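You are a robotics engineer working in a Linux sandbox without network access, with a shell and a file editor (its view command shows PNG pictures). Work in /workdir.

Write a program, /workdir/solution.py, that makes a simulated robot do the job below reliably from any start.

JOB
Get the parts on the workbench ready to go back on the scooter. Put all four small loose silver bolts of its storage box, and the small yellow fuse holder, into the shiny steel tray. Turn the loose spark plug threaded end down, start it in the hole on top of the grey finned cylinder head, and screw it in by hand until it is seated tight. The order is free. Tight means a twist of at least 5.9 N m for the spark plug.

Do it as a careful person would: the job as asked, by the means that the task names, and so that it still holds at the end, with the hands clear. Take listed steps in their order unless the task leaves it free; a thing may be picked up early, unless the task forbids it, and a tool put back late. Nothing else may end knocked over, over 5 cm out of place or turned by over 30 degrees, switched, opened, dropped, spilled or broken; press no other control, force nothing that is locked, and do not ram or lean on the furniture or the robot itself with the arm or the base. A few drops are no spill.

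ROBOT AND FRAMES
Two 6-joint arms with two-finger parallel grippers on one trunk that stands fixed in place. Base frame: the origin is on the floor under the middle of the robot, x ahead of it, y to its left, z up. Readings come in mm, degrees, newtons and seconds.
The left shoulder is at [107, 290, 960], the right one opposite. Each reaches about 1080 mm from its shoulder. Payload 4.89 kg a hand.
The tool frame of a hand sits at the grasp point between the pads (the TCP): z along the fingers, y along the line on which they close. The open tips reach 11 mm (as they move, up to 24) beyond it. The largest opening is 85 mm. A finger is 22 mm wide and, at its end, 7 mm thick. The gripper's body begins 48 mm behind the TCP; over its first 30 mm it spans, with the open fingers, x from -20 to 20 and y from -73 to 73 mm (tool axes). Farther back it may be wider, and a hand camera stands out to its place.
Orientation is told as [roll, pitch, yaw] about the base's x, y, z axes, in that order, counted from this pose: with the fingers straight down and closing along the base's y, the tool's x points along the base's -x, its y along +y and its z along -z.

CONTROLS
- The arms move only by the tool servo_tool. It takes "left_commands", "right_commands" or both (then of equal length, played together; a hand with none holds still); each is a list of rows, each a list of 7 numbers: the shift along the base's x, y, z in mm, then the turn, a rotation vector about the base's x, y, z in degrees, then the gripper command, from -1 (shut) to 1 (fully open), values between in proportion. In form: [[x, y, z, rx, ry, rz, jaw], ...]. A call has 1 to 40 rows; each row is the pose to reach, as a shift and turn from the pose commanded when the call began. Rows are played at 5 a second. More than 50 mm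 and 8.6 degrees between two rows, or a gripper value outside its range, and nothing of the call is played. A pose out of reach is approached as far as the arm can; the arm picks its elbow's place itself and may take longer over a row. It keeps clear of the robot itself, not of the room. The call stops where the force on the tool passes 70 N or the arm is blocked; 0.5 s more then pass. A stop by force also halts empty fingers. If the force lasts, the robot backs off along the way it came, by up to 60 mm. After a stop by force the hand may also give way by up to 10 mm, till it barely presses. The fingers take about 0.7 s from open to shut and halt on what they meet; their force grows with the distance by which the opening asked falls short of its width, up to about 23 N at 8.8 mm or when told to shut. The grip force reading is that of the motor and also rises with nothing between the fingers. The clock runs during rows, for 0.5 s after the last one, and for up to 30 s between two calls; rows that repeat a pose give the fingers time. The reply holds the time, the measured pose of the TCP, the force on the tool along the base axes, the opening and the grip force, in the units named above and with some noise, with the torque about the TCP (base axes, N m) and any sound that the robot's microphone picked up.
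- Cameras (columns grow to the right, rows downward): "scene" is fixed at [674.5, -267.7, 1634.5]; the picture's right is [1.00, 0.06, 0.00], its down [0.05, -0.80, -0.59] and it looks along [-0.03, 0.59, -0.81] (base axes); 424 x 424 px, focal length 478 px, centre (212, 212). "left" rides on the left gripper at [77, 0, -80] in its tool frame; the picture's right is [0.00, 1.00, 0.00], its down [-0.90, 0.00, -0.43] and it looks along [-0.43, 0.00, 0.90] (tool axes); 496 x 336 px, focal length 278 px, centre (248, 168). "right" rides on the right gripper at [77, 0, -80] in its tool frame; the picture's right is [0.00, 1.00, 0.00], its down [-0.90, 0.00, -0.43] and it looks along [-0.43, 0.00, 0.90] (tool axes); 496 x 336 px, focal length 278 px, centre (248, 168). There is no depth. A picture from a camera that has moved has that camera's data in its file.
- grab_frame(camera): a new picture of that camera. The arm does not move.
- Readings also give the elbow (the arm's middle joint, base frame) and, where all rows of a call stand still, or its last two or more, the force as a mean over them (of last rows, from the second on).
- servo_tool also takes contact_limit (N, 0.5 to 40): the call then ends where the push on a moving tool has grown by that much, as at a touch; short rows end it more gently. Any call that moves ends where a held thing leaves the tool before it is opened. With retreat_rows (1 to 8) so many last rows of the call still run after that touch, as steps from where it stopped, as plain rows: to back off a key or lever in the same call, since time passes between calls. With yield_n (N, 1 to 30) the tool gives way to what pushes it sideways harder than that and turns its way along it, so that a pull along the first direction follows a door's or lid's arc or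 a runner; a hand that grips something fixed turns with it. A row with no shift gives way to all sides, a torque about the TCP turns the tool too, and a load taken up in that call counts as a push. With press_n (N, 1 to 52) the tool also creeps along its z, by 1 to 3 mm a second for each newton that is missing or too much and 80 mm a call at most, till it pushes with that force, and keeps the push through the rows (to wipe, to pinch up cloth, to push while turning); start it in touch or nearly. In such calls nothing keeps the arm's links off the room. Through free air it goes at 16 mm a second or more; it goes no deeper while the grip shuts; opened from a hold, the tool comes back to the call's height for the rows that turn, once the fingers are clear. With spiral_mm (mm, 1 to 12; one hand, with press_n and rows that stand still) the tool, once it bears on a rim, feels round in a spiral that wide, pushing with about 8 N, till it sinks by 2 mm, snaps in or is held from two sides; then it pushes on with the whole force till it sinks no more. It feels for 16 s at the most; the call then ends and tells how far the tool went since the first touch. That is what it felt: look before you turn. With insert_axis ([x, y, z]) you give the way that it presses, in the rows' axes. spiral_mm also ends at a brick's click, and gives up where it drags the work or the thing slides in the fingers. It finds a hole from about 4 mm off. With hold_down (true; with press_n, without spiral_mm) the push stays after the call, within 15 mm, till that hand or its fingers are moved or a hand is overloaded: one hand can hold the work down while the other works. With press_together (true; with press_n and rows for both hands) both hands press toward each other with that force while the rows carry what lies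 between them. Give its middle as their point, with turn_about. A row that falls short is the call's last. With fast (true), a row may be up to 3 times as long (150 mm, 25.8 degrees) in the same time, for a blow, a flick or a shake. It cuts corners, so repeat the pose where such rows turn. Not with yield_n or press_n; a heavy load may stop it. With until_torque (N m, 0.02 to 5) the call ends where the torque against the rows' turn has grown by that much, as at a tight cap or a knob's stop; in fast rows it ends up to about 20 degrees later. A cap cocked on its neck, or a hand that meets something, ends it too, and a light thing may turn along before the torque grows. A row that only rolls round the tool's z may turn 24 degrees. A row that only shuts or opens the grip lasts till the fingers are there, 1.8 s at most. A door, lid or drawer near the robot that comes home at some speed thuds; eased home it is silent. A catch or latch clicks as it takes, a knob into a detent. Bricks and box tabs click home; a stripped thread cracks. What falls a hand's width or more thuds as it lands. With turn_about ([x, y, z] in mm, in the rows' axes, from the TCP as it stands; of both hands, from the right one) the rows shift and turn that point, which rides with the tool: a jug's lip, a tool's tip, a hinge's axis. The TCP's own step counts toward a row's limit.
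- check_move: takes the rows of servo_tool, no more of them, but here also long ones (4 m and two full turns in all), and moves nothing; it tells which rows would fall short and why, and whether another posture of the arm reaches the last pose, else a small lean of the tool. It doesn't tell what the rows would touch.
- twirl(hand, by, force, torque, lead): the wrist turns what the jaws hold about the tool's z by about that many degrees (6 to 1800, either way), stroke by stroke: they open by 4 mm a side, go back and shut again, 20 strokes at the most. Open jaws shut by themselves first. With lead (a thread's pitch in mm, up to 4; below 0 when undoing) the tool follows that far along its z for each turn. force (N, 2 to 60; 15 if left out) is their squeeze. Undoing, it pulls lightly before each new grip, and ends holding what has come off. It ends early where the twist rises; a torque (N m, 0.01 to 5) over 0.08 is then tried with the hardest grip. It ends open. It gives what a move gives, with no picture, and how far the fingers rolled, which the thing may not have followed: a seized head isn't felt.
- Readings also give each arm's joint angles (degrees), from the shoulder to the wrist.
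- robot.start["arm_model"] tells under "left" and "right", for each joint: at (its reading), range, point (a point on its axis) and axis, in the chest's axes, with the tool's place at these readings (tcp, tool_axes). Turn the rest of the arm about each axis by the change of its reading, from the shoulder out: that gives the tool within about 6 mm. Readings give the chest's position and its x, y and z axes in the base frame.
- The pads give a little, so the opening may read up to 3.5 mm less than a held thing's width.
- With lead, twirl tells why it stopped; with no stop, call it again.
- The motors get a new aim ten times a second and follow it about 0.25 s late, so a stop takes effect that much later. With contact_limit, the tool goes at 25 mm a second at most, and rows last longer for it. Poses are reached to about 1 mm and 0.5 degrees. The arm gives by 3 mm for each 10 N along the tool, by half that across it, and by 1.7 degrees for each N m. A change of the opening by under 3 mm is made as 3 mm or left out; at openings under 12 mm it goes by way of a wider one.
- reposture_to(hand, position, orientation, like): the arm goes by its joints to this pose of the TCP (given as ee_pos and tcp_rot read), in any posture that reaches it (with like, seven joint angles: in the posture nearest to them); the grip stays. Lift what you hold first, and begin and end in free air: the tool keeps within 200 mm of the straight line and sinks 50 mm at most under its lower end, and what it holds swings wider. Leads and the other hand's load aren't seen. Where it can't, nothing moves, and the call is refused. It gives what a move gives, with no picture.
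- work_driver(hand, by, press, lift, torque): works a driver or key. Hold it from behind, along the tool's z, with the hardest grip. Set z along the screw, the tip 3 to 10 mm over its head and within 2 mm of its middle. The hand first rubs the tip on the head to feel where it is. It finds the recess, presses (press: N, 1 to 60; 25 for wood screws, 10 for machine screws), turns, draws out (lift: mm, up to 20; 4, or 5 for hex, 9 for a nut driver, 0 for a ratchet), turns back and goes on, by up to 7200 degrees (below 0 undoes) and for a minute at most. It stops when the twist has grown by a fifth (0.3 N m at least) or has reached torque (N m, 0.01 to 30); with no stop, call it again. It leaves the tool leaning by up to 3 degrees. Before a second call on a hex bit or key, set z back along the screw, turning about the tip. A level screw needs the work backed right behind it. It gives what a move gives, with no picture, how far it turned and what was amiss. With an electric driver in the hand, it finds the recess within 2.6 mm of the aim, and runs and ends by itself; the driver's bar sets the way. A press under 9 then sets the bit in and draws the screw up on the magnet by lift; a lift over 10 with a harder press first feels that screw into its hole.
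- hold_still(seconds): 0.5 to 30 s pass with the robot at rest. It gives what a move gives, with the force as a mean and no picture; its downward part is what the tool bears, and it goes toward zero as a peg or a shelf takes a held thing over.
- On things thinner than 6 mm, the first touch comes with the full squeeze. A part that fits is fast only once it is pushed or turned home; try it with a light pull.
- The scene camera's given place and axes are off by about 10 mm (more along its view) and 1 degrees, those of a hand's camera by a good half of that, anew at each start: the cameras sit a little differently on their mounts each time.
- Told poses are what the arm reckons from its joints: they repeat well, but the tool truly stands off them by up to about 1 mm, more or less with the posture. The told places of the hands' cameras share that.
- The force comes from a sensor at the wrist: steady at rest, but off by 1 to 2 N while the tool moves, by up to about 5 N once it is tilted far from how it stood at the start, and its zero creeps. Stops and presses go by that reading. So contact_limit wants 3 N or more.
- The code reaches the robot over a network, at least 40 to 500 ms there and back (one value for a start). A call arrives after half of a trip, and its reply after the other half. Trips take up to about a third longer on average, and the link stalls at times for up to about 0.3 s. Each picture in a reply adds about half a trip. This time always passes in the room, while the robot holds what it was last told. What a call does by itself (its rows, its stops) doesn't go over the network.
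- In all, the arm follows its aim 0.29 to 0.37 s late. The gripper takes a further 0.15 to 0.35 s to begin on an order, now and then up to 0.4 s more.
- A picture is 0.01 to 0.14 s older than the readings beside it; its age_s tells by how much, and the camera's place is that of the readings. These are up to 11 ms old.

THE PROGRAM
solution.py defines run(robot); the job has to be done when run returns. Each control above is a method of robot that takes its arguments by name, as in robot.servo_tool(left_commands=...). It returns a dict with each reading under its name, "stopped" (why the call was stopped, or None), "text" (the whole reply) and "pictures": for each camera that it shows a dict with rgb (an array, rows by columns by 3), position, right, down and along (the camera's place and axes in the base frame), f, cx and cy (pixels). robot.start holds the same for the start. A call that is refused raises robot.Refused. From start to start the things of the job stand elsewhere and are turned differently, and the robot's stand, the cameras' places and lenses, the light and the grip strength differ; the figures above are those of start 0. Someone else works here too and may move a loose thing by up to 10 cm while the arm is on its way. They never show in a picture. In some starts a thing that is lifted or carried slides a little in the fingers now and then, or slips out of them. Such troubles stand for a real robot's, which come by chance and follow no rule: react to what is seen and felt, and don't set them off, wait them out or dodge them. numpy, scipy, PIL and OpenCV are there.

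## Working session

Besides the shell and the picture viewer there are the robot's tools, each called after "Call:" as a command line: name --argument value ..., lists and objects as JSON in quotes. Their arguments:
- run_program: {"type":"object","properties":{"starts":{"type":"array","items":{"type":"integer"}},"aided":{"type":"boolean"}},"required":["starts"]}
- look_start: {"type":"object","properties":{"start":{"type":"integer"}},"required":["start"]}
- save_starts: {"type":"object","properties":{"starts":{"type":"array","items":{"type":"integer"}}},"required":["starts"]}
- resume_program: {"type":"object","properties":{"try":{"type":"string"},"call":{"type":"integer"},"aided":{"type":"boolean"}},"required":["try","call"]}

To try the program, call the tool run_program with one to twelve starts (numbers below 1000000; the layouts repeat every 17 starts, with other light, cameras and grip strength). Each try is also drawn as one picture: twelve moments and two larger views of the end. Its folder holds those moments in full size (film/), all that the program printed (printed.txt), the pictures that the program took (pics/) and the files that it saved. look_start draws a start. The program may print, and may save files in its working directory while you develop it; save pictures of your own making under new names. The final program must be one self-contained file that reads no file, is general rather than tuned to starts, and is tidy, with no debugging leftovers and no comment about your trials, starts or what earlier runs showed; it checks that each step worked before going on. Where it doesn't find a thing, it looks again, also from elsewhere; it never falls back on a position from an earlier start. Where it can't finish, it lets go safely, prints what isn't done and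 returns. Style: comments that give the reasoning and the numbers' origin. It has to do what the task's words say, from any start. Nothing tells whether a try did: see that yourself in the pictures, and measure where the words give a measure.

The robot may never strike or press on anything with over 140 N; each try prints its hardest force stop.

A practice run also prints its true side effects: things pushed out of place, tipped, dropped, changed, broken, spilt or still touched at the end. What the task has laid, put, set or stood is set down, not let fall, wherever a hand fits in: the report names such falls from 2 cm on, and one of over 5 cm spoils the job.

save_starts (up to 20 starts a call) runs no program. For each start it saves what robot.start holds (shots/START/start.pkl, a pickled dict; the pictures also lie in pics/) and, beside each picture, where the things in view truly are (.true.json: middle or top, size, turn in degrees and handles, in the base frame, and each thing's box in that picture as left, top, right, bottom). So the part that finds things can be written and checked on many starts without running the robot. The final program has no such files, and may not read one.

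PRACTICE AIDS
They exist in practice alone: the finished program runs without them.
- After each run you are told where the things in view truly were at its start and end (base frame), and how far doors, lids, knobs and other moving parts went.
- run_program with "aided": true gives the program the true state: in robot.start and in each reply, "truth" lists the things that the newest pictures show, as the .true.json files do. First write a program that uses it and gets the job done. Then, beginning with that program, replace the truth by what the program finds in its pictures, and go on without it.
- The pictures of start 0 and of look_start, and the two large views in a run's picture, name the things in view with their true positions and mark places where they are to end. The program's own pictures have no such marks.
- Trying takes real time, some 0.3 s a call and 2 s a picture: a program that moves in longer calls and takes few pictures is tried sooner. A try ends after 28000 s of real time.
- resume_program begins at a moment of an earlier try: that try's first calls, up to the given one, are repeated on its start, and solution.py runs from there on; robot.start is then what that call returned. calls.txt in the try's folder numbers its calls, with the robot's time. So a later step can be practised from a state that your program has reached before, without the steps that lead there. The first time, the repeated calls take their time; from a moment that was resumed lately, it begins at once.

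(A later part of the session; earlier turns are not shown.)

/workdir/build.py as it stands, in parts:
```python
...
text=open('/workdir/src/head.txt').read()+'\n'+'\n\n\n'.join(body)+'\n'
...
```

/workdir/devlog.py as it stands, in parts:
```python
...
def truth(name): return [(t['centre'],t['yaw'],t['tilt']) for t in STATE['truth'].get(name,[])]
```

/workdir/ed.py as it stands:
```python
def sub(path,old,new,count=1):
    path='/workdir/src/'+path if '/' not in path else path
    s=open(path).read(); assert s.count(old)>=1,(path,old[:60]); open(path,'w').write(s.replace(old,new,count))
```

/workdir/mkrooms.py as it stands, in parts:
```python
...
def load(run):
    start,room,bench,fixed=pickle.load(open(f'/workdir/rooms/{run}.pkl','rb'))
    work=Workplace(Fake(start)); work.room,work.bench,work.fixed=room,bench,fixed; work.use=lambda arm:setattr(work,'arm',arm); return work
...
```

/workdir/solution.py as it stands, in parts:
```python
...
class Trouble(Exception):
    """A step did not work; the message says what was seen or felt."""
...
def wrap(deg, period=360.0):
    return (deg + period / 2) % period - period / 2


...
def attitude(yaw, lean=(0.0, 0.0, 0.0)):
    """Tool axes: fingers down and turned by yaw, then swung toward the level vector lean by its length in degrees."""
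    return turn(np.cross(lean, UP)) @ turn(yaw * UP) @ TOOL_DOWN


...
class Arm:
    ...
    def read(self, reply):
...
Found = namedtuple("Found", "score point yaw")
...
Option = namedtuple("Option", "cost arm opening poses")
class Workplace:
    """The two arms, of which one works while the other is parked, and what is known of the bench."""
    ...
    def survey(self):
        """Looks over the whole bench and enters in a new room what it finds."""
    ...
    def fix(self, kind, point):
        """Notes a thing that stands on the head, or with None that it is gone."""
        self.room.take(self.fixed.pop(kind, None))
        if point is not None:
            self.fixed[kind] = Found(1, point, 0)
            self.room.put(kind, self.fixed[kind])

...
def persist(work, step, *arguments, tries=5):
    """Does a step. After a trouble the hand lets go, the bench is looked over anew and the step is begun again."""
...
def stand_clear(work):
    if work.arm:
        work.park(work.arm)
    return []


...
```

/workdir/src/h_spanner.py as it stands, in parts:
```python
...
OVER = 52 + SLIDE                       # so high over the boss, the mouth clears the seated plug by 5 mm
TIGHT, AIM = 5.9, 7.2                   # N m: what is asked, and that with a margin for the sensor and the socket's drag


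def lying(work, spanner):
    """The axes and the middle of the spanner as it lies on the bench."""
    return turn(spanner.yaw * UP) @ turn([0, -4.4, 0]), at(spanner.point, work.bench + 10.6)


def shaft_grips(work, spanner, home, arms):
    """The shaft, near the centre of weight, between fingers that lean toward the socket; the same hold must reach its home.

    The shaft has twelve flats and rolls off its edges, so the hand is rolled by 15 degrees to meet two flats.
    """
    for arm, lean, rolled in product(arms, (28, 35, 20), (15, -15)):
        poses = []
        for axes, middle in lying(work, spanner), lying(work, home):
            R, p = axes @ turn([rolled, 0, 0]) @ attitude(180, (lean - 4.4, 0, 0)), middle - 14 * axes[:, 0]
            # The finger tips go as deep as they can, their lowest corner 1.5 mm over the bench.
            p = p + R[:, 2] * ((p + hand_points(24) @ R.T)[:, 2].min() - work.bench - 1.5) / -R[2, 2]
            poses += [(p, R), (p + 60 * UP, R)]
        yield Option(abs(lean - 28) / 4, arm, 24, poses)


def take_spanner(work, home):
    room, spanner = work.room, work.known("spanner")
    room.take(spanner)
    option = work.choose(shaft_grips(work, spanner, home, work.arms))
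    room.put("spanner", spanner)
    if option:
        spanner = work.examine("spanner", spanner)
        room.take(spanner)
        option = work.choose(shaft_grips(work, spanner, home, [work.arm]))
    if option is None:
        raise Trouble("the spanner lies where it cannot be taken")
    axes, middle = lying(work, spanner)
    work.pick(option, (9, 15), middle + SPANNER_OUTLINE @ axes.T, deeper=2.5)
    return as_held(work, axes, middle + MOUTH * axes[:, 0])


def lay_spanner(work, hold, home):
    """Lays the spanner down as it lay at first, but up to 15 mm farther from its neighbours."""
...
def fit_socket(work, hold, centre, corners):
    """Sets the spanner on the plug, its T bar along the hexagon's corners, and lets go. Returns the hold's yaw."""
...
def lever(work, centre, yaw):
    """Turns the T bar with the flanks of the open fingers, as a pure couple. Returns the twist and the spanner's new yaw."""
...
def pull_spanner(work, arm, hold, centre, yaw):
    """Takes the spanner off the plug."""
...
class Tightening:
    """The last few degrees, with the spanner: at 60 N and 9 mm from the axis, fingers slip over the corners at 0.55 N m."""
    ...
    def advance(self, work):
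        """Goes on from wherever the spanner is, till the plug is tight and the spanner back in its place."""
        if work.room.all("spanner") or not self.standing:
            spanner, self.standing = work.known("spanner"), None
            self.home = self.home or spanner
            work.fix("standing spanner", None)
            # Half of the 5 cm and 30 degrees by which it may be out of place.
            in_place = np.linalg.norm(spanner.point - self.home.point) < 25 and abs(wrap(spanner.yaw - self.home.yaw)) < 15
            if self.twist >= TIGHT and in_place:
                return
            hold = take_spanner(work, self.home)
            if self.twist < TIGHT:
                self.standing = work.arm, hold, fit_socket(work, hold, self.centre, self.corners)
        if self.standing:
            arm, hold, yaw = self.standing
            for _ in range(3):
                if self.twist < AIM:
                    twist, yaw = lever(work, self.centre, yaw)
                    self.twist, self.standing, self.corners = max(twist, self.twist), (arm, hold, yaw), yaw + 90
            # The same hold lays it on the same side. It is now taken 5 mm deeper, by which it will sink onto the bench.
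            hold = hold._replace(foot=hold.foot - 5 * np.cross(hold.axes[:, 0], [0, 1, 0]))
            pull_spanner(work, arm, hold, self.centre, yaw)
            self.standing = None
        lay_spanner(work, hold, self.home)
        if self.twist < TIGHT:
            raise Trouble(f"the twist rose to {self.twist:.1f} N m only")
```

View /workdir/runs/052_start307/film.png

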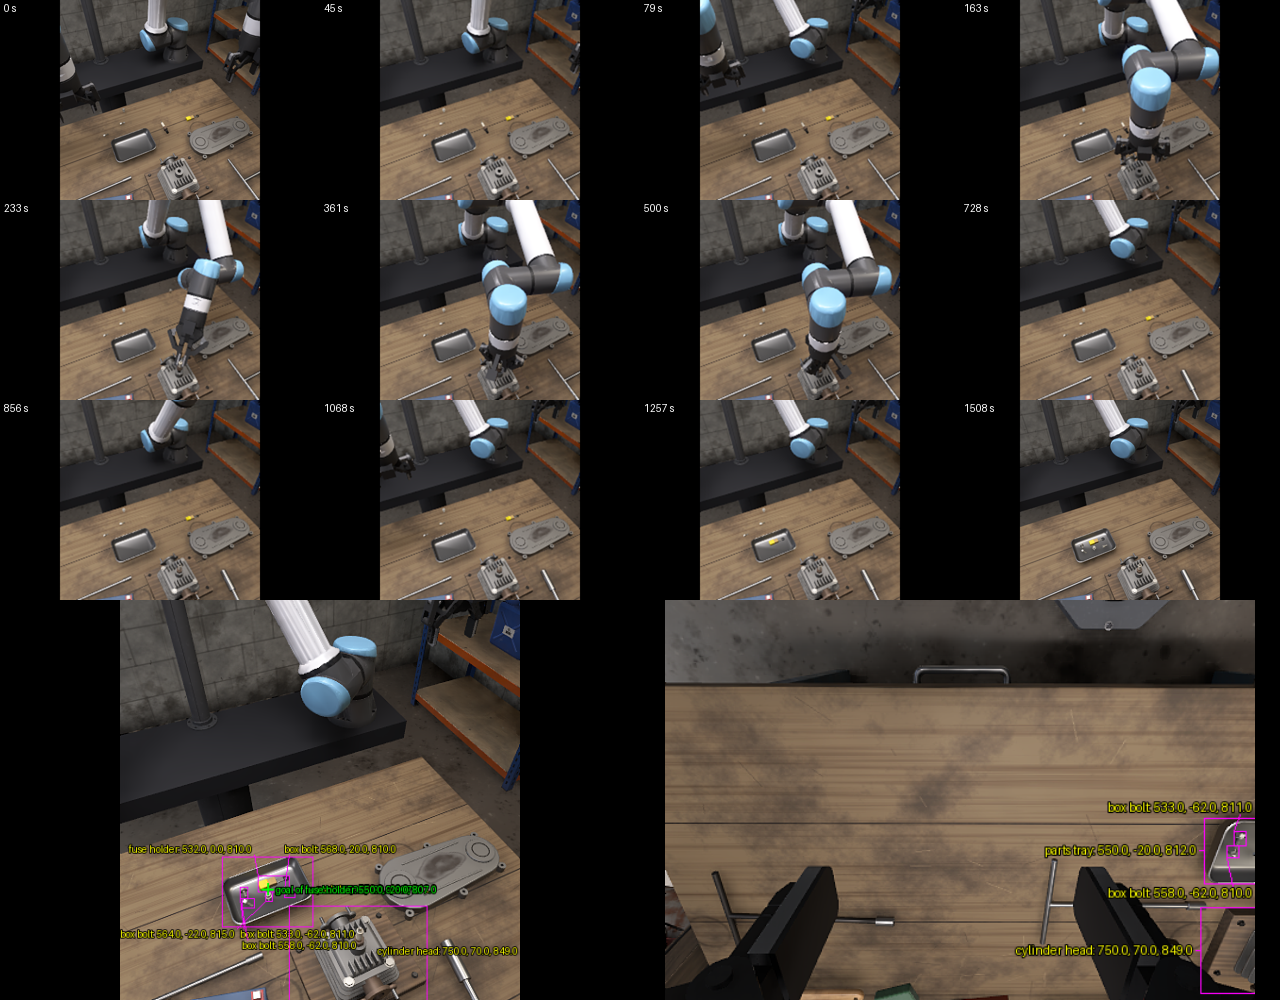

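```bash
cd /workdir; cp -r src src_052; cp solution.py solution_052.py; cat src/g_plug.py; grep -n "" runs/052_start307/calls.txt | sed -n 265,310p
```

```text
from f_parts import *
from functools import partial

# The plug, measured from its threaded end: thread to 19 mm, hexagon to 30.5, ceramic to 58, terminal to 66.
PLUG_LENGTH, THREAD_LENGTH, PITCH = 66, 19, 1.0
PLUG_OUTLINE = block((-33, 33), (-8, 8), (0, 16), 9)
# The thread takes from 1.5 mm off, so spots 2 mm apart leave no gap. The first axis is the one that is less well known.
SPOTS = [(0, 0), (2, 0), (-2, 0), (1, 1.8), (-1, -1.8), (-1, 1.8), (1, -1.8), (4, 0), (-4, 0)]


# How a rod sits in the fingers: its axes (the first runs toward its foot) and its foot, both in tool axes.
Hold = namedtuple("Hold", "axes foot")
SLIDE = 18                              # room that is left for an upright rod to slide down in the fingers


def as_held(work, axes, foot):
    """The hold on a rod that lay so when it was gripped. The pads have centred it."""
    p, R = work.origin
    return Hold(R.T @ axes, (foot - p) @ R * [1, 0, 1])


def upright(hold, point, yaw):
    """The pose that stands the rod with its foot on the point, the fingers leaning toward yaw."""
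    R = turn((yaw + 180) * UP) @ turn([0, 90, 0]) @ hold.axes.T
    return point - R @ hold.foot, R


def yaw_of(hold, R):
    """The yaw of an upright pose."""
    return bearing((R @ hold.axes)[:, 1]) + 90


def rearing(work, hold, lying, yaw):
    """Poses that raise the held rod from a lying pose onto its foot and turn it to about this yaw, each as low as is clear.

    The bench lets the fingers take a lying rod only some 6 mm deep. Upright, it can slide in them without coming out.
    """
    arm, (p, R), axis, options = work.arm, lying, hold.axes[:, 0], []
    hand, pitch = hand_points(arm.width), unit(np.cross(UP, R @ axis)) * np.degrees(np.arccos(-R[2] @ axis))
    for off, rows in product((0, 40, -40, 80, -80), (12, 6, 0)):
        # Twelve rows would raise it without any turn about the upright; after so many of them the hand goes the straight way.
        tilts = [(p + 5 * k * UP, turn(pitch * k / 12) @ R) for k in range(1, rows + 1)]
        legs = arm.path([lying, *tilts, (p + 80 * UP, upright(hold, p, yaw + off)[1])])
        poses, z, cost = [], p[2], abs(off)
        for k, (_, Rk) in enumerate(tilts + legs[-1] if legs else ()):
            erect = max(-Rk[2] @ axis, 0)
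            points = np.vstack([hand, arm.load, arm.load + SLIDE * erect ** 2 * axis]) @ Rk.T
            z = max(z, work.bench + 4 - points[:, 2].min())
            while work.room.clearance(at(p, z - 3) + points) < min(2 * k - 4, 4) and z < work.bench + 400:
                z += 5
            poses.append((at(p, z), Rk))
            cost += 3 + (z - p[2]) * (1 - erect ** 2) / 2       # how long it takes, and how far the rod may fall while aslant
        # The hand rises ahead of a turn that needs much more height.
        poses = [(at(p, max(q[2], later[2] - 15)), Rk) for (q, Rk), (later, _) in zip(poses, poses[1:] + poses[-1:])]
        if poses:
            options.append(Option(cost, arm, arm.width, [lying] + poses))
    option = work.choose(options, enough=0)
    return option.poses if option else [lying]


def stand_up(work, hold, pose):
    """Carries the rod that has just been taken, upright, to the pose."""
    arm = work.arm
    *via, last = rearing(work, hold, (arm.p, arm.R), yaw_of(hold, pose[1]))
    arm.go(*last, via=via)
    arm.load = np.vstack([arm.load, arm.load + SLIDE * hold.axes[:, 0]])
    work.travel(*pose)


def locate_hole(work):
    """Views from three sides cancel what is left of the camera's errors."""
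    guess = work.known("head").point
    work.use(work.nearest(guess)[0])
    outward = bearing(guess - work.arm.chain.base)
    hole, miss = sight_hole([work.look(guess, 180, outward + off) for off in (120, 0, -120)], guess)
    if miss > 3 or abs(hole[2] - guess[2]) > 8:
        raise Trouble("the views of the hole do not agree")
    return at(hole, guess[2])


def slanted_grips(work, plug, hole):
    """The ceramic between fingers that lean 45 degrees toward the thread: a quarter turn of the wrist then stands the plug up."""
    along = heading(plug.yaw)
    R = attitude(plug.yaw + 180, 45 * along)
    # The axis is 8 mm high; 3 mm more keep the lower corner of the fingers off the bench.
    p = at(plug.point, work.bench + 11) - 11 * along - 20 * R[:, 2]
    for arm in work.arms:
        outward = bearing(hole - arm.chain.base)
        poses = [(p, R), (p + 120 * UP, R), (hole + 80 * UP, attitude(outward, 45 * heading(outward)))]
        yield Option(np.linalg.norm(hole - arm.chain.base) / 100, arm, 30, poses)


def lay_plug_out(work, plug, hole):
    """Takes the plug from above and lays it on a free stretch of the bench, where the slanted grip works."""
    room, arm = work.room, work.nearest(plug.point, hole)[0]
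    hexagon = plug._replace(point=plug.point + 8 * heading(plug.yaw))
    grip = work.choose(grips(arm, hexagon, work.bench, (36, 28), (0,)))
    if grip is None:
        raise Trouble("the fingers have no room at the plug")
    (p, R), options = grip.poses[0], []
    for place, off in product(room.patch.points()[::10, ::10][room.insets[::10, ::10] > 60], (-40, 40)):
        yaw = bearing(place - arm.chain.base) + off
        spin = turn((yaw - plug.yaw) * UP)
        slanted = next(o for o in slanted_grips(work, Found(1, place, yaw), hole) if o.arm is arm)
        poses = [(place + spin @ (p - at(plug.point, work.bench)), spin @ R)] + slanted.poses[:2]
        options.append(Option(np.linalg.norm(place - plug.point) / 10, arm, 36, poses))
    # The plug's ends stand out 30 mm beyond the fingers.
    place = work.choose(options, enough=45, least=35)
    if place is None:
        raise Trouble("the bench has no free place for the plug")
    work.pick(grip, (9, 21), at(plug.point, work.bench) + PLUG_OUTLINE @ turn(plug.yaw * UP).T)
    q, S = place.poses[0]
    if not work.set_down(q, S):
        raise Trouble("the plug does not come to lie")
    spin = S @ R.T
    laid = Found(1, q + spin @ (plug.point - p), plug.yaw + bearing(spin[:, 0]))
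    room.put("plug", laid)
    return laid


def start_thread(work, hole, hold):
    """Sets the held plug on the hole and turns it, spot after spot, till a light pull finds it fast."""
    arm = work.arm
    outward, twist = bearing(hole - arm.chain.base), 40
    stand, foot = partial(upright, hold), hold.foot
    clear = SLIDE + 7
    poses = lambda yaw: [stand(hole + clear * UP, yaw + twist / 2), stand(hole, yaw + twist / 2), stand(hole, yaw - twist / 2)]
    option = work.choose(Option(abs(off) / 15, arm, 30, poses(outward + off)) for off in range(-90, 91, 15))
    if option is None:
        raise Trouble("the hand has no room at the hole")
    yaw = yaw_of(hold, option.poses[0][1])
    stand_up(work, hold, option.poses[0])
    for along, across in SPOTS:
        spot = hole + along * heading(yaw) + across * heading(yaw + 90)
        arm.go(*stand(spot + clear * UP, yaw), within=0.4)
        arm.rest()
        free = arm.force[2]
        if not arm.feel(*stand(spot - 6 * UP, yaw), step=1.5):
            break
        clear = (arm.p + arm.R @ foot - hole)[2] + 8            # the touch tells how far the plug has slid
        arm.play([[0, 0, -2.5, 0, 0, 0]] * 3)
        arm.play([[0, 0, 0, 0, 0, -min(angle, twist)] for angle in range(5, twist + 11, 5)], turn_about=(arm.R @ foot).tolist())
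        low = (arm.p + arm.R @ foot)[2]
        # The arm gives way, so it is raised bit by bit, till either the plug comes up or it pulls back.
        for _ in range(6):
            arm.play([[0, 0, 3, 0, 0, 0]] * 3)
            if arm.force[2] < free - 4.5:
                return True
            if (arm.p + arm.R @ foot)[2] > low + 3:
                break
    arm.go(*option.poses[0])
    return False


def start_plug(work):
    """Takes the plug from the bench, starts it in its hole and lets go. Returns the hole's place."""
    plug, hole = work.known("plug"), locate_hole(work)
    for _ in range(3):
        plug = work.examine("plug", plug)
        work.room.take(plug)
        option = work.choose(slanted_grips(work, plug, hole), least=2)
        if option:
            break
        plug = lay_plug_out(work, plug, hole)
    else:
        raise Trouble("the plug lies where it cannot be taken")
    arm, axes = option.arm, turn(plug.yaw * UP)
    work.pick(option, (8, 13), at(plug.point, work.bench) + PLUG_OUTLINE @ axes.T)
    if not start_thread(work, hole, as_held(work, axes, at(plug.point, work.bench + 8) + 33 * axes[:, 0])):
        raise Trouble("the plug's thread does not take")
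    arm.load = None
    arm.play([[0, 0, -3, 0, 0, 0]])                             # takes the pull off
    arm.grip(32)
    del work.sought["plug"]
    work.fix("standing plug", hole)
    arm.go(arm.p - 45 * arm.R[:, 2], arm.R)
    return hole


def plug_top(arm, centre, R):
    """The height of the plug's terminal, felt with the shut fingers."""
    above = centre + (PLUG_LENGTH + tip_length(0) + 8) * UP
    arm.go(above, R)
    arm.grip(0)
    if not arm.feel(above - (THREAD_LENGTH + 14) * UP, R):
        raise Trouble("the plug does not stand in its hole")
    top = arm.p[2] - tip_length(0)
    arm.go(above, R)
    arm.grip(28)
    return top


def roll(arm, angle, **options):
    """Turns the upright tool about its axis, in the longest rows that are allowed for that."""
    n = int(np.ceil(abs(angle) / 23.5))
    return arm.play([[0, 0, 0, 0, 0, angle * k / n] for k in range(1, n + 1)], **options)


def find_corners(arm):
    """Turns the shut fingers on, over the seated hexagon, whose corners force them 2 mm apart every 60 degrees.

    Returns the direction of two of these corners, or None if the plug turns along.
    """
    yaws, widths = [], []
    for _ in range(12):
        roll(arm, -5)
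        yaws.append(np.radians(yaw_and_lean(arm.R)[0]))
        widths.append(arm.width)
    waves = np.column_stack([np.cos(6 * np.array(yaws)), np.sin(6 * np.array(yaws)), np.ones(len(yaws))])
    fit = np.linalg.lstsq(waves, widths, rcond=None)[0]
    if np.hypot(*fit[:2]) < 0.7 or np.std(waves @ fit - widths) > 0.35:
        return None
    return bearing(fit) / 6 + 90                                # the fingers close across the tool's yaw


def run_down(work, hole):
    """Screws the started plug in with the fingers till it sits. Returns its axis and the direction of two of its corners."""
    arm, centre, stroke = work.nearest(hole)[0], hole.copy(), 300
    work.use(arm)
    outward = bearing(hole - arm.chain.base)
    work.travel(hole + 115 * UP, attitude(outward))
    # The wrist's last joint goes 175 degrees to either side, so the strokes are laid evenly about its middle.
    first = outward - arm.q[5] * np.sign(arm.chain.forward(arm.q)[3][5, 2]) + stroke / 2
    R = attitude(first)
    for _ in range(4):
        depth = hole[2] + PLUG_LENGTH - plug_top(arm, centre, R)
        for _ in range(12):
            # The tips are 3.5 mm over the hexagon's lower edge: that keeps them off the boss when the plug is down.
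            arm.go(at(centre, hole[2] - min(depth, THREAD_LENGTH) + 22.5 + tip_length(16)), R, within=1.5)
            if not 14 < arm.grip(0) < 20:
                raise Trouble(f"the fingers closed to {arm.width:.0f} mm on the plug's hexagon")
            # The plug has pushed the hand onto its axis, in the direction in which the fingers close.
            centre += arm.R[:, 1] * ((arm.p - centre) @ arm.R[:, 1]) * [1, 1, 0]
            # The free thread takes 0.08 N m; the weakest grip slips over the corners at about 0.25.
            seated = roll(arm, -stroke, until_torque=0.17)
            centre += arm.R[:, 1] * ((arm.p - centre) @ arm.R[:, 1]) * [1, 1, 0]
            turned = (first - yaw_and_lean(arm.R)[0] + 20) % 360 - 20
            depth += PITCH * turned / 360
            arm.grip(28)
            roll(arm, turned)
            if seated:
                arm.grip(0)
                corners = find_corners(arm)
                arm.grip(28)
                if corners is not None:
                    depth = hole[2] + PLUG_LENGTH - plug_top(arm, centre, R)
                    if depth < THREAD_LENGTH - 4:
                        raise Trouble(f"the plug binds {depth:.0f} mm down its thread of {THREAD_LENGTH}")
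                    work.fix("standing plug", None)
                    work.fix("seated plug", centre)
                    return centre, corners
    raise Trouble("the plug turns but does not come to its seat")
265:265 579.6 s servo_tool
266:266 581.7 s servo_tool
267:267 583.1 s hold_still
268:268 583.5 s grab_frame
269:269 589.5 s check_move
270:270 591.7 s servo_tool
271:271 593.0 s servo_tool
272:272 594.2 s servo_tool
273:273 595.5 s servo_tool
274:274 596.8 s servo_tool
275:275 598.0 s servo_tool
276:276 600.7 s servo_tool
277:277 602.4 s servo_tool
278:278 604.3 s servo_tool
279:279 606.0 s servo_tool
280:280 607.3 s servo_tool
281:281 608.6 s servo_tool
282:282 609.0 s check_move
283:283 610.1 s check_move
284:284 619.0 s servo_tool
285:285 621.3 s servo_tool
286:286 623.8 s servo_tool
287:287 625.5 s servo_tool
288:288 629.1 s servo_tool
289:289 631.4 s servo_tool
290:290 632.8 s hold_still
291:291 633.2 s grab_frame
292:292 636.0 s servo_tool
293:293 637.4 s hold_still
294:294 637.9 s grab_frame
295:295 640.1 s servo_tool
296:296 641.6 s hold_still
297:297 642.0 s grab_frame
298:298 644.0 s servo_tool
299:299 645.5 s hold_still
300:300 645.9 s grab_frame
301:301 649.2 s servo_tool
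302:302 650.6 s hold_still
303:303 651.0 s grab_frame
304:304 654.3 s servo_tool
305:305 655.7 s hold_still
306:306 656.1 s grab_frame
307:307 658.8 s servo_tool
308:308 660.1 s hold_still
309:309 660.6 s grab_frame
310:310 662.7 s servo_tool
```

```bash
cd /workdir; cat > mpl.py <<'E'
# montage of hand pictures that show a point: python mpl.py RUNDIR x y first
import json,glob,sys,numpy as np
from PIL import Image,ImageDraw
run,P,first=sys.argv[1],np.array([float(sys.argv[2]),float(sys.argv[3]),811.]),int(sys.argv[4])
tiles=[]
for f in sorted(glob.glob(run+'/pics/*.png')):
    if 'scene' in f or int(f.split('/')[-1].split('_')[0])<first: continue
    j=json.load(open(f[:-4]+'.json'))
    pos=np.array(j['position']);r,d,a=(np.array(j[k]) for k in('right','down','along'))
    v=P-pos
    if v@a<50: continue
    u=j['cx']+j['f']*(v@r)/(v@a); w=j['cy']+j['f']*(v@d)/(v@a)
    if 90<u<406 and 50<w<260:
        im=Image.open(f).convert('RGB'); dr=ImageDraw.Draw(im); dr.ellipse((u-4,w-4,u+4,w+4),outline='red'); dr.text((4,4),f.split('/')[-1],fill='yellow')
        tiles.append(im)
M=Image.new('RGB',(496*3,336*2))
for i,im in enumerate(tiles[:6]): M.paste(im,(496*(i%3),336*(i//3)))
M.save('v/mpl.png')
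E
python mpl.py runs/052_start307 830 240 290; cat dev.py | head -80; cat build.py; cat devlog.py | head -80; cat devtail.txt
```

```text
import numpy as np, os, sys, pickle
from scipy.spatial.transform import Rotation as Rot
np.set_printoptions(precision=2,suppress=True,linewidth=160)
R0=np.diag([-1.,1,-1])
def Rof(rpy): return Rot.from_euler('xyz',rpy,degrees=True).as_matrix()@R0
def rot(ax,deg): ax=np.array(ax,float); return Rot.from_rotvec(ax/np.linalg.norm(ax)*deg,degrees=True).as_matrix()
def frame(z,x):
    z=np.array(z,float);z/=np.linalg.norm(z);x=np.array(x,float);x=x-z*(x@z);x/=np.linalg.norm(x)
    return np.column_stack([x,np.cross(z,x),z])
class Arm:
    def __init__(s,robot,side,jaw=1.0):
        s.r=robot; s.side=side; s.take(robot.start); s.jaw=jaw
    def take(s,rep):
        s.rep=rep; s.p=np.array(rep[s.side+'_ee_pos'],float); s.R=Rof(rep[s.side+'_tcp_rot'])
        s.F=np.array(rep[s.side+'_ft_force']); s.M=np.array(rep[s.side+'_moment']); s.w=rep[s.side+'_grip_width']
        return rep
    def rows(s,rows,**kw):
        return s.take(s.r.servo_tool(**{s.side+'_commands':[[float(x) for x in r] for r in rows]},**kw))
    def go(s,p,R=None,jaw=None,step=40,rstep=8,**kw):
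        R=s.R if R is None else R
        if jaw is not None: s.jaw=jaw
        d=np.array(p,float)-s.p; rv=Rot.from_matrix(R@s.R.T).as_rotvec(degrees=True)
        n=int(max(1,np.ceil(np.linalg.norm(d)/step),np.ceil(np.linalg.norm(rv)/rstep)))
        return s.rows([[*(d*k/n),*(rv*k/n),s.jaw] for k in range(1,n+1)],**kw)
    def grip(s,jaw,n=1):
        s.jaw=jaw; return s.rows([[0]*6+[jaw]]*n)
    def show(s,tag=''):
        r=s.rep; k=s.side
        extra=[l for l in r['text'].split('\n') if not l.startswith(('left','right','chest','clock'))]
        print(tag,r['clock'],k,s.p,r[k+'_tcp_rot'],'F',s.F,'M',s.M,'w',s.w,'g',r[k+'_grip_force'],'q',r[k+'_joint angles'],r['stopped'],extra)
def truth(rep,name): return [t for t in rep['truth'] if t['name']==name]
def jaw(w): return w/42.5-1
"""python build.py [dev]: joins src/*.py into solution.py (final) or writes the logging driver"""
import glob,re,sys
parts=[open(p).read() for p in sorted(glob.glob('/workdir/src/[a-z]_*.py'))]
body=[re.sub(r'^(from|import) .*\n','',s,flags=re.M).strip('\n') for s in parts]
text=open('/workdir/src/head.txt').read()+'\n'+'\n\n\n'.join(body)+'\n'
open('/workdir/final.py','w').write(text)
if sys.argv[1:]==['dev']: text+=open('/workdir/devtail.txt').read()
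open('/workdir/solution.py','w').write(text)
"""dev only: logs calls of the job's methods with their results"""
import sys,time,pickle,traceback,numpy as np
sys.path.insert(0,'/workdir/src')
np.set_printoptions(precision=1,suppress=True,linewidth=200)
OUT=open('log.txt','w'); REC=open('rec.pkl','wb'); STATE={'clock':0,'truth':{}, 'n':0}
def log(*a): print('%6.1f #%d'%(STATE['clock'],STATE['n']),*a,file=OUT,flush=True)
class Spy:
    def __init__(s,robot): s.r=robot; s.start=robot.start; s.Refused=robot.Refused; s.note(robot.start); pickle.dump(('start',{},robot.start),REC)
    def note(s,rep):
        STATE['clock']=rep.get('clock',STATE['clock']); STATE['rep']=rep
        T=rep.get('truth') or []
        for name in {t['name'] for t in T}: STATE['truth'][name]=[t for t in T if t['name']==name]
        if rep.get('stopped'): log('   stopped:',rep['stopped'][:70])
        for l in rep.get('text','').split('\n'):
            if 'sound' in l.lower() or 'heard' in l.lower(): log('   ',l[:150])
    def __getattr__(s,name):
        f=getattr(s.r,name)
        def g(**k):
            rep=f(**k); STATE['n']+=1; s.note(rep); pickle.dump((name,k,rep),REC); REC.flush(); return rep
        return g
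def short(x):
    if hasattr(x,'_fields') and 'poses' in x._fields:
        from a_motion import yaw_and_lean
        y,l=yaw_and_lean(x.poses[0][1]); return f'Opt({x.cost:.1f} {x.arm.side} {x.opening:.0f} {x.poses[0][0]} yaw {y:.0f} lean {l[:2]})'
    if hasattr(x,'_fields') and 'foot' in x._fields: return f'Hold({x.axes[:,0]*100} {x.foot})'
    if hasattr(x,'_fields') and 'score' not in x._fields: return 'shape%d'%x.radius
    if hasattr(x,'_fields'): return f'F({x.score:.2f} {x.point} {x.yaw if x.yaw is None else round(x.yaw)})'
    if isinstance(x,np.ndarray): return str(x) if x.size<=3 else ''
    if isinstance(x,(tuple,list)): return '('+','.join(short(v) for v in x[:6])+')'
    if isinstance(x,(str,int,bool,type(None))): return str(x)
    if isinstance(x,float): return '%.1f'%x
    return ''
def trace(owner,*names):
    for name in names:
        def make(f,name):
            def g(*a,**k):
                t=time.process_time()
                try: r=f(*a,**k)
                except Exception as e: log(name,' '.join(short(x) for x in a),'!!',type(e).__name__,e); raise
                log(name,' '.join(short(x) for x in a),'->',short(r),'[%.0fs]'%(time.process_time()-t)); return r
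            return g
        setattr(owner,name,make(getattr(owner,name),name))
def truth(name): return [(t['centre'],t['yaw'],t['tilt']) for t in STATE['truth'].get(name,[])]


# ---- dev only
import sys; sys.path.insert(0,'/workdir')
from devlog import Spy,log,trace,short,traceback,truth
class _G:
    def __getattr__(s,k): return globals()[k]
    def __setattr__(s,k,v): globals()[k]=v
trace(Workplace,'examine','pick','set_down','let_go')
trace(_G(),'sight_hole','plug_top','find_corners','start_thread','lay_plug_out','stand_up','fit_socket','lever','pull_spanner','lay_spanner','stow','tidy_up','run_down')
_survey=Workplace.survey
def _s(w):
    _survey(w); log('survey',w.bench,[(k,short(f)) for k,f in w.room.things])
Workplace.survey=_s
_run,_print=run,print
def print(*a): log('PRINT',*a); _print(*a)
def run(robot):
    try: _run(Spy(robot))
    except Exception: log(traceback.format_exc()); raise
    log('END')
```

View /workdir/v/mpl.png

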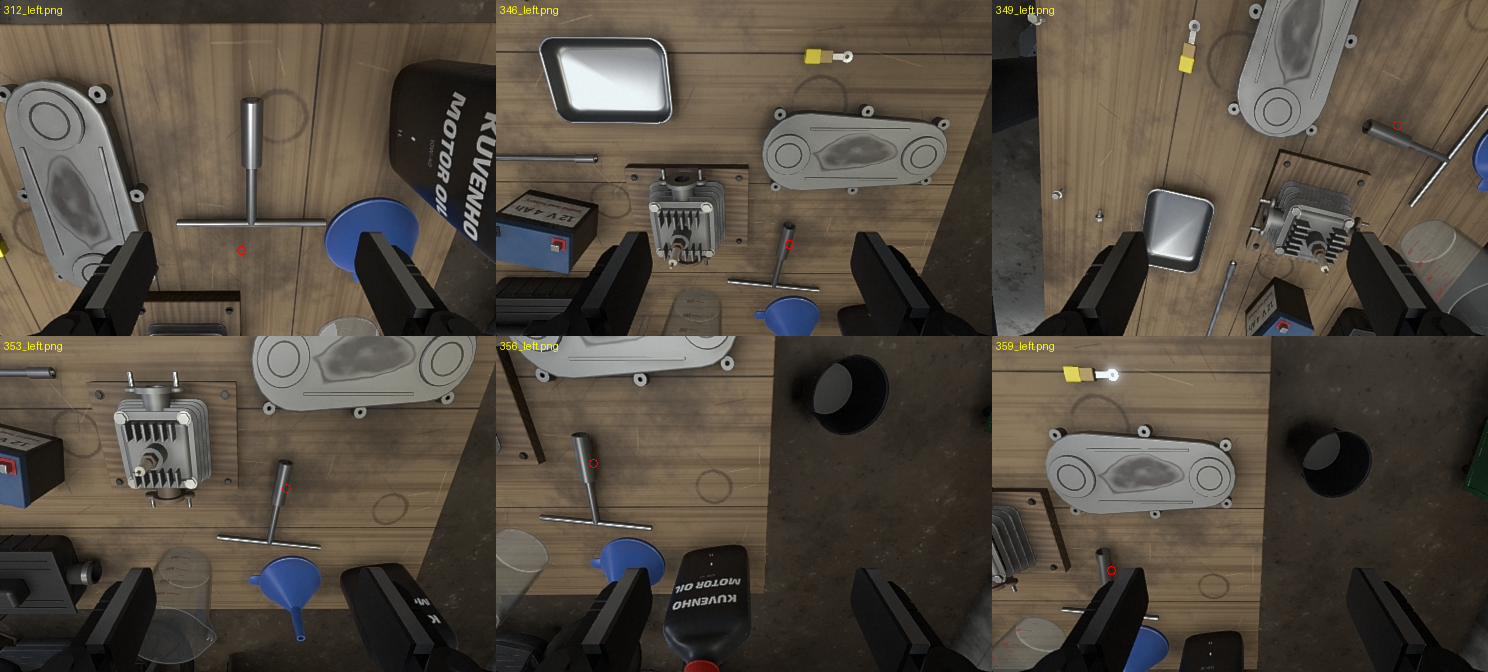

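```bash
cd /workdir; cat ed.py; python - <<'E'
from ed import sub
f='h_spanner.py'
import inspect; print(inspect.signature(sub))
E
grep -h "sight_hole\|run_down\|survey" runs/050_start103/log.txt | cut -c1-330; cat src/d_room.py
```

```text
def sub(path,old,new,count=1):
    path='/workdir/src/'+path if '/' not in path else path
    s=open(path).read(); assert s.count(old)>=1,(path,old[:60]); open(path,'w').write(s.replace(old,new,count))
(path, old, new, count=1)
  99.9 #71 survey 799.032641249929 [('head', 'F(1.07 [750.5  69.  897. ] 0)'), ('tray', 'F(0.99 [551.  -20.5 824. ] 90)'), ('spanner', 'F(1.18 [840.  355.5 810. ] 90)'), ('fuse', 'F(1.05 [517.5 251.  809. ] 89)'), ('plug', 'F(1.14 [517.5 128.5 808. ] 1)'), ('bolt', 'F(0.90 [ 450.7 -108.5  808. ] 90)'), ('bolt', 'F(0.90 [421.4 -2
 152.6 #85 sight_hole (,,) [750.5  69.  897. ] -> ([749.9  69.  898. ],0.6) [0s]
 320.2 #191 survey 799.032641249929 [('head', 'F(1.07 [750.5  69.  897. ] 0)'), ('tray', 'F(1.00 [551.  -21.5 824. ] 90)'), ('spanner', 'F(1.19 [840.  355.5 810. ] 90)'), ('fuse', 'F(1.06 [517.  251.5 809. ] 89)'), ('plug', 'F(1.13 [518. 126. 808.] 1)'), ('bolt', 'F(0.90 [ 450.4 -108.1  808. ] 86)'), ('bolt', 'F(0.90 [420.5 -28.
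 370.9 #204 sight_hole (,,) [750.5  69.  897. ] -> ([750.   69.1 897.9],0.5) [0s]
 740.9 #377 run_down  [750.   69.1 897. ] -> ([750.1  70.2 897. ],84.0) [1s]
from c_find import *


def block(x, y, z, step):
    """Points that fill a box, at most step apart."""
    spans = [np.linspace(low, high, int(np.ceil((high - low) / step)) + 1) for low, high in (x, y, z)]
    return np.stack(np.meshgrid(*spans), axis=-1).reshape(-1, 3)


def tip_length(opening):
    """How far the finger tips reach beyond the TCP: they swing forward on an arc as they shut."""
    return np.interp(opening, [0, 30, 60, 85], [24.5, 23.5, 19, 11])


def hand_points(opening):
    """Points on the gripper, its camera and the wrist, in tool axes."""
    tip, gap = tip_length(opening), opening / 2
    # Each slice of a finger: how far behind the tip, half its width, its outer side.
    slices = (0, 11, gap + 7), (10, 11, gap + 9), (22, 11, gap + 16), (36, 14, gap + 25), (55, 20, 50 + gap / 2), (85, 20, 73)
    finger = np.vstack([block((-half, half), (gap, outer), (tip - back,) * 2, 8 + back / 4) for back, half, outer in slices])
    camera = block((52, 102), (-27, 27), (-105, -55), 26)
    wrist = [radius * heading(angle) + z * UP
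             for z, radius in ((-90, 42), (-150, 45), (-210, 60), (-280, 75)) for angle in range(0, 360, 30)]
    return np.vstack([finger, finger * [1, -1, 1], camera, wrist])


# What the known things take up: regions in the axes of their shapes, each with its height. The first holds all the others.
BODIES = {"head": [(box(-90, 90, 97), 0), (box(-76, 76, 96), 24), (box(-90, 90, 36), 80), (box(-56, 56, 56), 100)],
          "tray": [(rim(-60, 8), 0), (rim(-12, -5), 12), (rim(-5, 0), 26)],
          "spanner": [(both(box(-86, 86, 19), box(-86, -59, 98)), 0), (both(box(-78, 78, 11), box(-78, -67, 90)), 24)],
          "plug": [(box(-39, 39, 15), 0), (box(-33, 33, 9), 18)],
          "fuse": [(box(-24, 52, 15), 0), (box(-18, 46, 9), 14)],
          "bolt": [(ring(0, 17), 0), (ring(0, 10), 22)],
          "standing plug": [(ring(0, 12), 165)],
          "seated plug": [(ring(0, 12), 147)],
          "standing spanner": [(ring(0, 92), 256)]}


class Room:
    """How high things stand on the bench. A place is empty wherever a camera sees bare wood behind it."""

    LEVELS = np.array([1, 8, 16, 24, 32, 44, 58, 72, 86, 100, 125, 150, 190, 260])

    def __init__(self, views, bench, marks):
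        self.patch, self.bench = Patch([630, 0, bench], (480, 840), 3), bench
        self.xy = self.patch.points()[..., :2]
        standing = self.outline(Chart(views, self.patch), marks)
        self.insets, self.carved = self.distances(standing), np.zeros(standing.shape)
        # A ray that passes the bench's edge tells nothing, unless it meets a floor that looks like the wood.
        ends = (view.lift(np.dstack(np.indices(view.clear.shape)[::-1]), bench) for view in views)
        woods = [np.float32(np.dstack([wooden(view.tones), self.inset(end) > 0])) for view, end in zip(views, ends)]
        for level, above in zip(self.LEVELS, np.r_[self.LEVELS[1:], 260]):
            drawn = [view.draw(self.layer(level), wood, farthest=700) for view, wood in zip(views, woods)]
            shown = sum(ok * (wood.max(axis=-1) > 0.5) for wood, ok in drawn)
            bare = sum(ok * (wood[..., 0] > 0.5) for wood, ok in drawn)
            # Metal may mirror the wood in one view, so a third of them, or three, have to agree.
            standing = standing & (bare < np.clip(shown / 3, 1, 3))
            if level == self.LEVELS[0]:
                standing = ndimage.binary_opening(standing & (shown > 0), np.ones((2, 2)))
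            self.carved[standing] = above
        self.carved = ndimage.grey_closing(self.carved, 5)      # brown labels and the like carve narrow holes
        self.bulky = ndimage.binary_opening(self.carved > 44, iterations=4)      # wider than a bolt
        self.carved[self.flat(views) & (self.carved > 32)] = 32
        self.things, self.ways = [], None

    def layer(self, level):
        return Patch(at(self.patch.middle, self.bench + level), self.patch.half * self.patch.scale, self.patch.scale)

    def flat(self, views):
        """Where the views show one pattern on a level under 30 mm. A wide, low thing hides much wood and so seems tall."""
        patterns, agreement = [blur(view.tones[..., 0], 1) - blur(view.tones[..., 0], 4) for view in views], 0
        for level in 14, 20, 26:
            drawn, shown = map(np.array, zip(*[view.draw(self.layer(level), pattern) for view, pattern in zip(views, patterns)]))
            others = shown.sum(axis=0) - 1
            total, power = (drawn * shown).sum(axis=0), (drawn ** 2 * shown).sum(axis=0)
            # The outline is left out, and plain surfaces count for little: the foot of a tall thing would agree too.
            weight = ndimage.binary_erosion(self.carved > level, iterations=4) & (others > 1)
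            agreement = np.maximum(agreement, blur((total ** 2 - power) * weight, 7) / (blur(power * others * weight, 7) + 0.004))
        return agreement > 0.36

    def outline(self, chart, marks):
        """The bench top: the hull of the well lit wood that has marks at its level. The floor may be as brown."""
        labels, _ = ndimage.label(ndimage.binary_opening(chart.seen & wooden(chart.tones) & (chart.light > -0.4), iterations=2))
        counts = np.bincount(labels[self.cells(marks)])
        wood = np.isin(labels, np.flatnonzero(counts > len(marks) / 20)) & (labels > 0)
        hull = cv2.convexHull(np.argwhere(wood)[:, ::-1].astype(np.int32))
        return ndimage.binary_erosion(cv2.fillConvexPoly(np.zeros(wood.shape, np.uint8), hull, 1), iterations=2)

    def cells(self, points):
        pixels = np.clip(np.round(self.patch.pixel(points)).astype(int), 0, np.subtract(self.patch.size, 1))
        return pixels[..., 1], pixels[..., 0]

    def distances(self, region):
        """How far each cell lies within the region; below 0 outside it."""
        within = lambda cells: np.minimum(cv2.distanceTransform(cells.astype(np.uint8), cv2.DIST_L2, 5), 40)
        return (within(region) - within(~region) - 0.5) * self.patch.scale

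    def inset(self, points):
        """How far points lie within the bench's edge."""
        return self.insets[self.cells(points)]

    def on_top(self, points):
        return self.inset(points) > -15                         # a thing may jut out over the edge

    def put(self, kind, found):
        """Enters a known thing; its true outline replaces the carved one."""
        own = inside(found, BODIES[kind][0][0], self.xy) & (~self.bulky | (kind in ("head", "tray")))
        self.carved[own], self.bulky[own] = 0, False
        self.things.append((kind, found))
        self.ways = None

    def take(self, found):
        self.things = [thing for thing in self.things if thing[1] is not found]
        self.ways = None

    def all(self, kind):
        return [found for name, found in self.things if name == kind]

    def vacant(self, points):
        """Where a small part may lie: on the bench, and neither within a known thing nor within a bulky one."""
        taken = [inside(found, BODIES[kind][0][0], points) for kind, found in self.things if kind != "bolt"]
        return self.on_top(points) & ~self.bulky[self.cells(points)] & ~np.any(taken, axis=0)

    def height(self):
        known = [inside(found, region, self.xy) * height for kind, found in self.things for region, height in BODIES[kind]]
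        return np.max([self.carved, *known], axis=0)

    def clearance(self, points):
        """The least sideways room between the points and what stands higher than they are; below 0 inside a thing."""
        if self.ways is None:
            height = self.height()
            self.ways = np.array([self.distances(height <= level) for level in self.LEVELS])
        levels = np.maximum(np.searchsorted(self.LEVELS, points[..., 2] - self.bench, side="right") - 1, 0)
        return float(self.ways[(levels, *self.cells(points))].min())
```

```bash
cd /workdir; python - <<'E'
from ed import sub
f='h_spanner.py'
sub(f,'''socket's drag

''','''socket's drag
# Ways to take the spanner, the best first: by how much the fingers lean toward its socket, and the hand's yaw on it.
TO_RAISE = [(28, 180), (35, 180), (20, 180)]                    # slanted, so that the wrist can stand it up
TO_SHIFT = list(product((0, 15, -15, 28), (180, 0)))            # from whichever side is free

''')
sub(f,'''def shaft_grips(work, spanner, home, arms):
    """The shaft, near the centre of weight, between fingers that lean toward the socket; the same hold must reach its home.
''','''def shaft_grips(work, spanner, home, arms, ways):
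    """Grips on the shaft, near the centre of weight; the same hold must reach the spanner's home.
''')
sub(f,'''    for arm, lean, rolled in product(arms, (28, 35, 20), (15, -15)):''','''    for arm, (lean, yaw), rolled in product(arms, ways, (15, -15)):''')
sub(f,'''attitude(180, (lean - 4.4, 0, 0))''','''attitude(yaw, (lean - 4.4, 0, 0))''')
sub(f,'''Option(abs(lean - 28) / 4, arm, 24, poses)''','''Option(abs(lean - ways[0][0]) / 4, arm, 24, poses)''')
sub(f,'''def take_spanner(work, home):''','''def take_spanner(work, home, ways):''')
sub(f,'''shaft_grips(work, spanner, home, work.arms))''','''shaft_grips(work, spanner, home, work.arms, ways))''')
sub(f,'''shaft_grips(work, spanner, home, [work.arm]))''','''shaft_grips(work, spanner, home, [work.arm], ways))''')
s=open('src/h_spanner.py').read()
i=s.index("            # Half of the 5 cm and 30 degrees")
s=s[:i]+'''            # Half of the 5 cm and 30 degrees by which it may be out of place, as after a slip.
            if np.linalg.norm(spanner.point - self.home.point) > 25 or abs(wrap(spanner.yaw - self.home.yaw)) > 15:
                lay_spanner(work, take_spanner(work, self.home, TO_SHIFT), self.home)
            if self.twist >= TIGHT:
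                return
            hold = take_spanner(work, self.home, TO_RAISE)
            self.standing = work.arm, hold, fit_socket(work, hold, self.centre, self.corners)
        arm, hold, yaw = self.standing
        for _ in range(3):
            if self.twist < AIM:
                twist, yaw = lever(work, self.centre, yaw)
                self.twist, self.standing, self.corners = max(twist, self.twist), (arm, hold, yaw), yaw + 90
        # The same hold lays it on the same side. It is now taken 5 mm deeper, by which it will sink onto the bench.
        hold = hold._replace(foot=hold.foot - 5 * np.cross(hold.axes[:, 0], [0, 1, 0]))
        pull_spanner(work, arm, hold, self.centre, yaw)
        self.standing = None
        lay_spanner(work, hold, self.home)
        if self.twist < TIGHT:
            raise Trouble(f"the twist rose to {self.twist:.1f} N m only")
'''
open('src/h_spanner.py','w').write(s)
E
cat > testtail.txt <<'E'


def _run(robot):
    work = Workplace(robot)
    work.fixed["head"] = Found(1, np.array([750.3, 69.5, 897.5]), 0)
    del work.sought["plug"]
    work.survey()
    work.fix("standing plug", work.fixed["head"].point)
    last = Tightening(*persist(work, run_down, work.fixed["head"].point, tries=2))
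    last.home = Found(1, np.array([840, 356.5, 810.]), 90)
    persist(work, last.advance)
    print("twist", last.twist)
    stand_clear(work)
    print(truth("plug spanner"))
E
python build.py dev; cat testtail.txt >> solution.py; sed -n 286,291p runs/052_start307/calls.txt
```

```text
286 623.8 s servo_tool
287 625.5 s servo_tool
288 629.1 s servo_tool
289 631.4 s servo_tool
290 632.8 s hold_still
291 633.2 s grab_frame
```

Call:
resume_program --try "052_start307" --call 290 --aided true

```text
start 307: the program ran to its end; ended at 1264 s after 319 calls; force stops 0; side effects: funnel tipped; funnel on the floor; funnel was pushed out of place; picture: runs/053_start307/film.png
truly, at the start (base frame, mm): box bolt middle [450.0, -107.0, 807.0], turned -93.0 degrees; parts tray middle [550.0, -20.0, 812.0], turned -90.0 degrees; box bolt middle [420.0, -27.0, 807.0], turned -96.0 degrees; box bolt middle [331.0, 251.0, 811.0], turned 37.0 degrees; box bolt middle [356.0, 1.0, 811.0], turned -106.0 degrees; fuse holder middle [517.0, 269.0, 806.0], turned 89.0 degrees; cylinder head middle [750.0, 70.0, 849.0], turned -90.0 degrees; drive case cover middle [650.0, 319.0, 813.0], turned -90.0 degrees; 8 mm T-wrench middle [665.0, -202.0, 806.0], turned 0.0 degrees; scooter battery middle [770.0, -150.0, 850.0], turned -15.0 degrees; plug spanner middle [840.0, 357.0, 811.0], turned 0.0 degrees; spark plug middle [516.0, 130.0, 808.0], turned -90.0 degrees; motor oil bottle middle [1010.0, 410.0, 911.0], turned -80.0 degrees
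truly, at the end (base frame, mm): box bolt middle [450.0, -107.0, 807.0], turned -93.0 degrees; parts tray middle [550.0, -20.0, 812.0], turned -90.0 degrees; box bolt middle [420.0, -27.0, 807.0], turned -96.0 degrees; box bolt middle [331.0, 251.0, 811.0], turned 37.0 degrees; box bolt middle [356.0, 1.0, 811.0], turned -106.0 degrees; fuse holder middle [517.0, 269.0, 806.0], turned 89.0 degrees; cylinder head middle [750.0, 70.0, 849.0], turned -90.0 degrees
truly, parts that move: left bench drawer slides from 0 (shut) to 340 (open) mm: 0 at the start, 0 to 0 on the way, 0 at the end; right bench drawer slides from 0 (shut) to 340 (open) mm: 0 at the start, 0 to 0 on the way, 0 at the end
Trouble: it slipped out of the left hand at [844. 329. 917.]
twist 7.76
[([841.0, 356.0, 811.0], 0.0, 94)]
```

```bash
cd /workdir; cut -c1-260 runs/053_start307/log.txt
```

```text
 747.4 #71 survey 798.9965376182269 [('head', 'F(1.00 [750.3  69.5 897.5] 0)'), ('tray', 'F(0.99 [549.  -21.5 824. ] 90)'), ('spanner', 'F(1.20 [855.  223.5 810. ] 172)'), ('fuse', 'F(1.05 [516.5 251.5 809. ] 89)'), ('bolt', 'F(0.90 [ 449. -109.  808.] 90)'), 
 797.2 #76    stopped: stopped in row 17 (left hand): the force on the tool changed by as muc
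 800.1 #78 plug_top  [750.3  69.5 897.5]  -> 944.3 [0s]
 804.5 #81    stopped: stopped in row 2 (left hand): the torque grew by the amount asked; the
 825.1 #96 find_corners  -> 90.3 [0s]
 835.9 #100    stopped: stopped in row 17 (left hand): the force on the tool changed by as muc
 839.1 #102 plug_top  [750.5  69.6 897.5]  -> 944.2 [0s]
 839.1 #102 run_down  [750.3  69.5 897.5] -> ([750.5  69.6 897.5],90.3) [0s]
 851.5 #110 examine  spanner F(1.20 [855.  223.5 810. ] 172) -> F(1.18 [855.  223.5 810. ] 172) [4s]
 870.0 #119 pick  Opt(0.0 left 24 [869.5 226.9 828.3] yaw -6 lean [ -1.8 -14.8]) (9,15)  -> None [0s]
 885.6 #126    stopped: stopped in row 7 (left hand): the force on the tool changed by as much
 891.2 #130 set_down  [845.  342.9 825.9]  -> True [0s]
 891.2 #130 lay_spanner  Hold([99.7  0.4 -7.9] [91.   0.  10.9]) F(1.00 [840.  356.5 810. ] 90) -> None [1s]
 900.1 #137 examine  spanner F(1.00 [840.  356.5 810. ] 90) -> F(1.18 [839.  353.5 810. ] 90) [4s]
 919.2 #145 pick  Opt(0.0 left 24 [845.3 327.5 830.6] yaw -92 lean [-14.5  28.1]) (9,15)  -> None [0s]
 924.1 #148    stopped: stopped in row 13 (left hand): the held thing left the tool; the comma
 924.1 #148     heard: thud
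 924.1 #148 stand_up  Hold([91.7 -0.2 39.9] [83.9 -0.  60.3]) ([ 729.4   75.1 1068.5],) !! Lost it slipped out of the left hand at [844. 329. 917.]
 924.1 #148 fit_socket  Hold([91.7 -0.2 39.9] [83.9 -0.  60.3]) [750.5  69.6 897.5] 90.3 !! Lost it slipped out of the left hand at [844. 329. 917.]
 924.1 #148 PRINT Trouble: it slipped out of the left hand at [844. 329. 917.]
 925.8 #149 let_go  -> None [0s]
1038.1 #219 survey 798.9965376182269 [('head', 'F(1.00 [750.3  69.5 897.5] 0)'), ('seated plug', 'F(1.00 [750.5  69.6 897.5] 0)'), ('tray', 'F(1.00 [549.  -20.5 824. ] 90)'), ('spanner', 'F(1.20 [863.  314.5 810. ] 108)'), ('fuse', 'F(1.02 [516.5 251.  809. ] 
1084.0 #228 examine  spanner F(1.20 [863.  314.5 810. ] 108) -> F(1.16 [862.  314.5 810. ] 108) [4s]
1103.2 #238 pick  Opt(0.0 left 24 [871.4 303.  828.3] yaw -70 lean [-14.1  -4.9]) (9,15)  -> None [0s]
1111.7 #243    stopped: stopped in row 7 (left hand): the force on the tool changed by as much
1117.1 #247 set_down  [845.2 342.9 826.2]  -> True [0s]
1117.1 #247 lay_spanner  Hold([99.7  0.5 -7.7] [90.9  0.  11.4]) F(1.00 [840.  356.5 810. ] 90) -> None [0s]
1125.1 #254 examine  spanner F(1.00 [840.  356.5 810. ] 90) -> F(1.12 [839.  355.5 810. ] 91) [4s]
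1142.3 #262 pick  Opt(0.0 left 24 [845.7 329.6 830.6] yaw -91 lean [-14.9  27.9]) (9,15)  -> None [0s]
1156.4 #269 stand_up  Hold([91.5  0.2 40.4] [83.7 -0.  60.6]) ([ 729.6   75.5 1068.5],) -> None [1s]
1166.3 #273    stopped: stopped in row 24 (left hand): the force on the tool changed by as muc
1177.4 #280 fit_socket  Hold([91.5  0.2 40.4] [83.7 -0.  60.6]) [750.5  69.6 897.5] 90.3 -> 0.2 [1s]
1215.0 #299 lever  [750.5  69.6 897.5] 0.2 -> (7.8,-15.1) [0s]
1235.5 #306 pull_spanner   Hold([91.5  0.2 40.4] [85.7 -0.  56. ]) [750.5  69.6 897.5] -15.1 -> None [0s]
1251.7 #313    stopped: stopped in row 5 (left hand): the force on the tool changed by as much
1257.3 #317 set_down  [844.6 331.8 823.8]  -> True [0s]
1257.3 #317 lay_spanner  Hold([91.5  0.2 40.4] [85.7 -0.  56. ]) F(1.00 [840.  356.5 810. ] 90) -> None [1s]
1257.3 #317 PRINT twist 7.76
1263.3 #319 PRINT [([841.0, 356.0, 811.0], 0.0, 94)]
1263.3 #319 END
```

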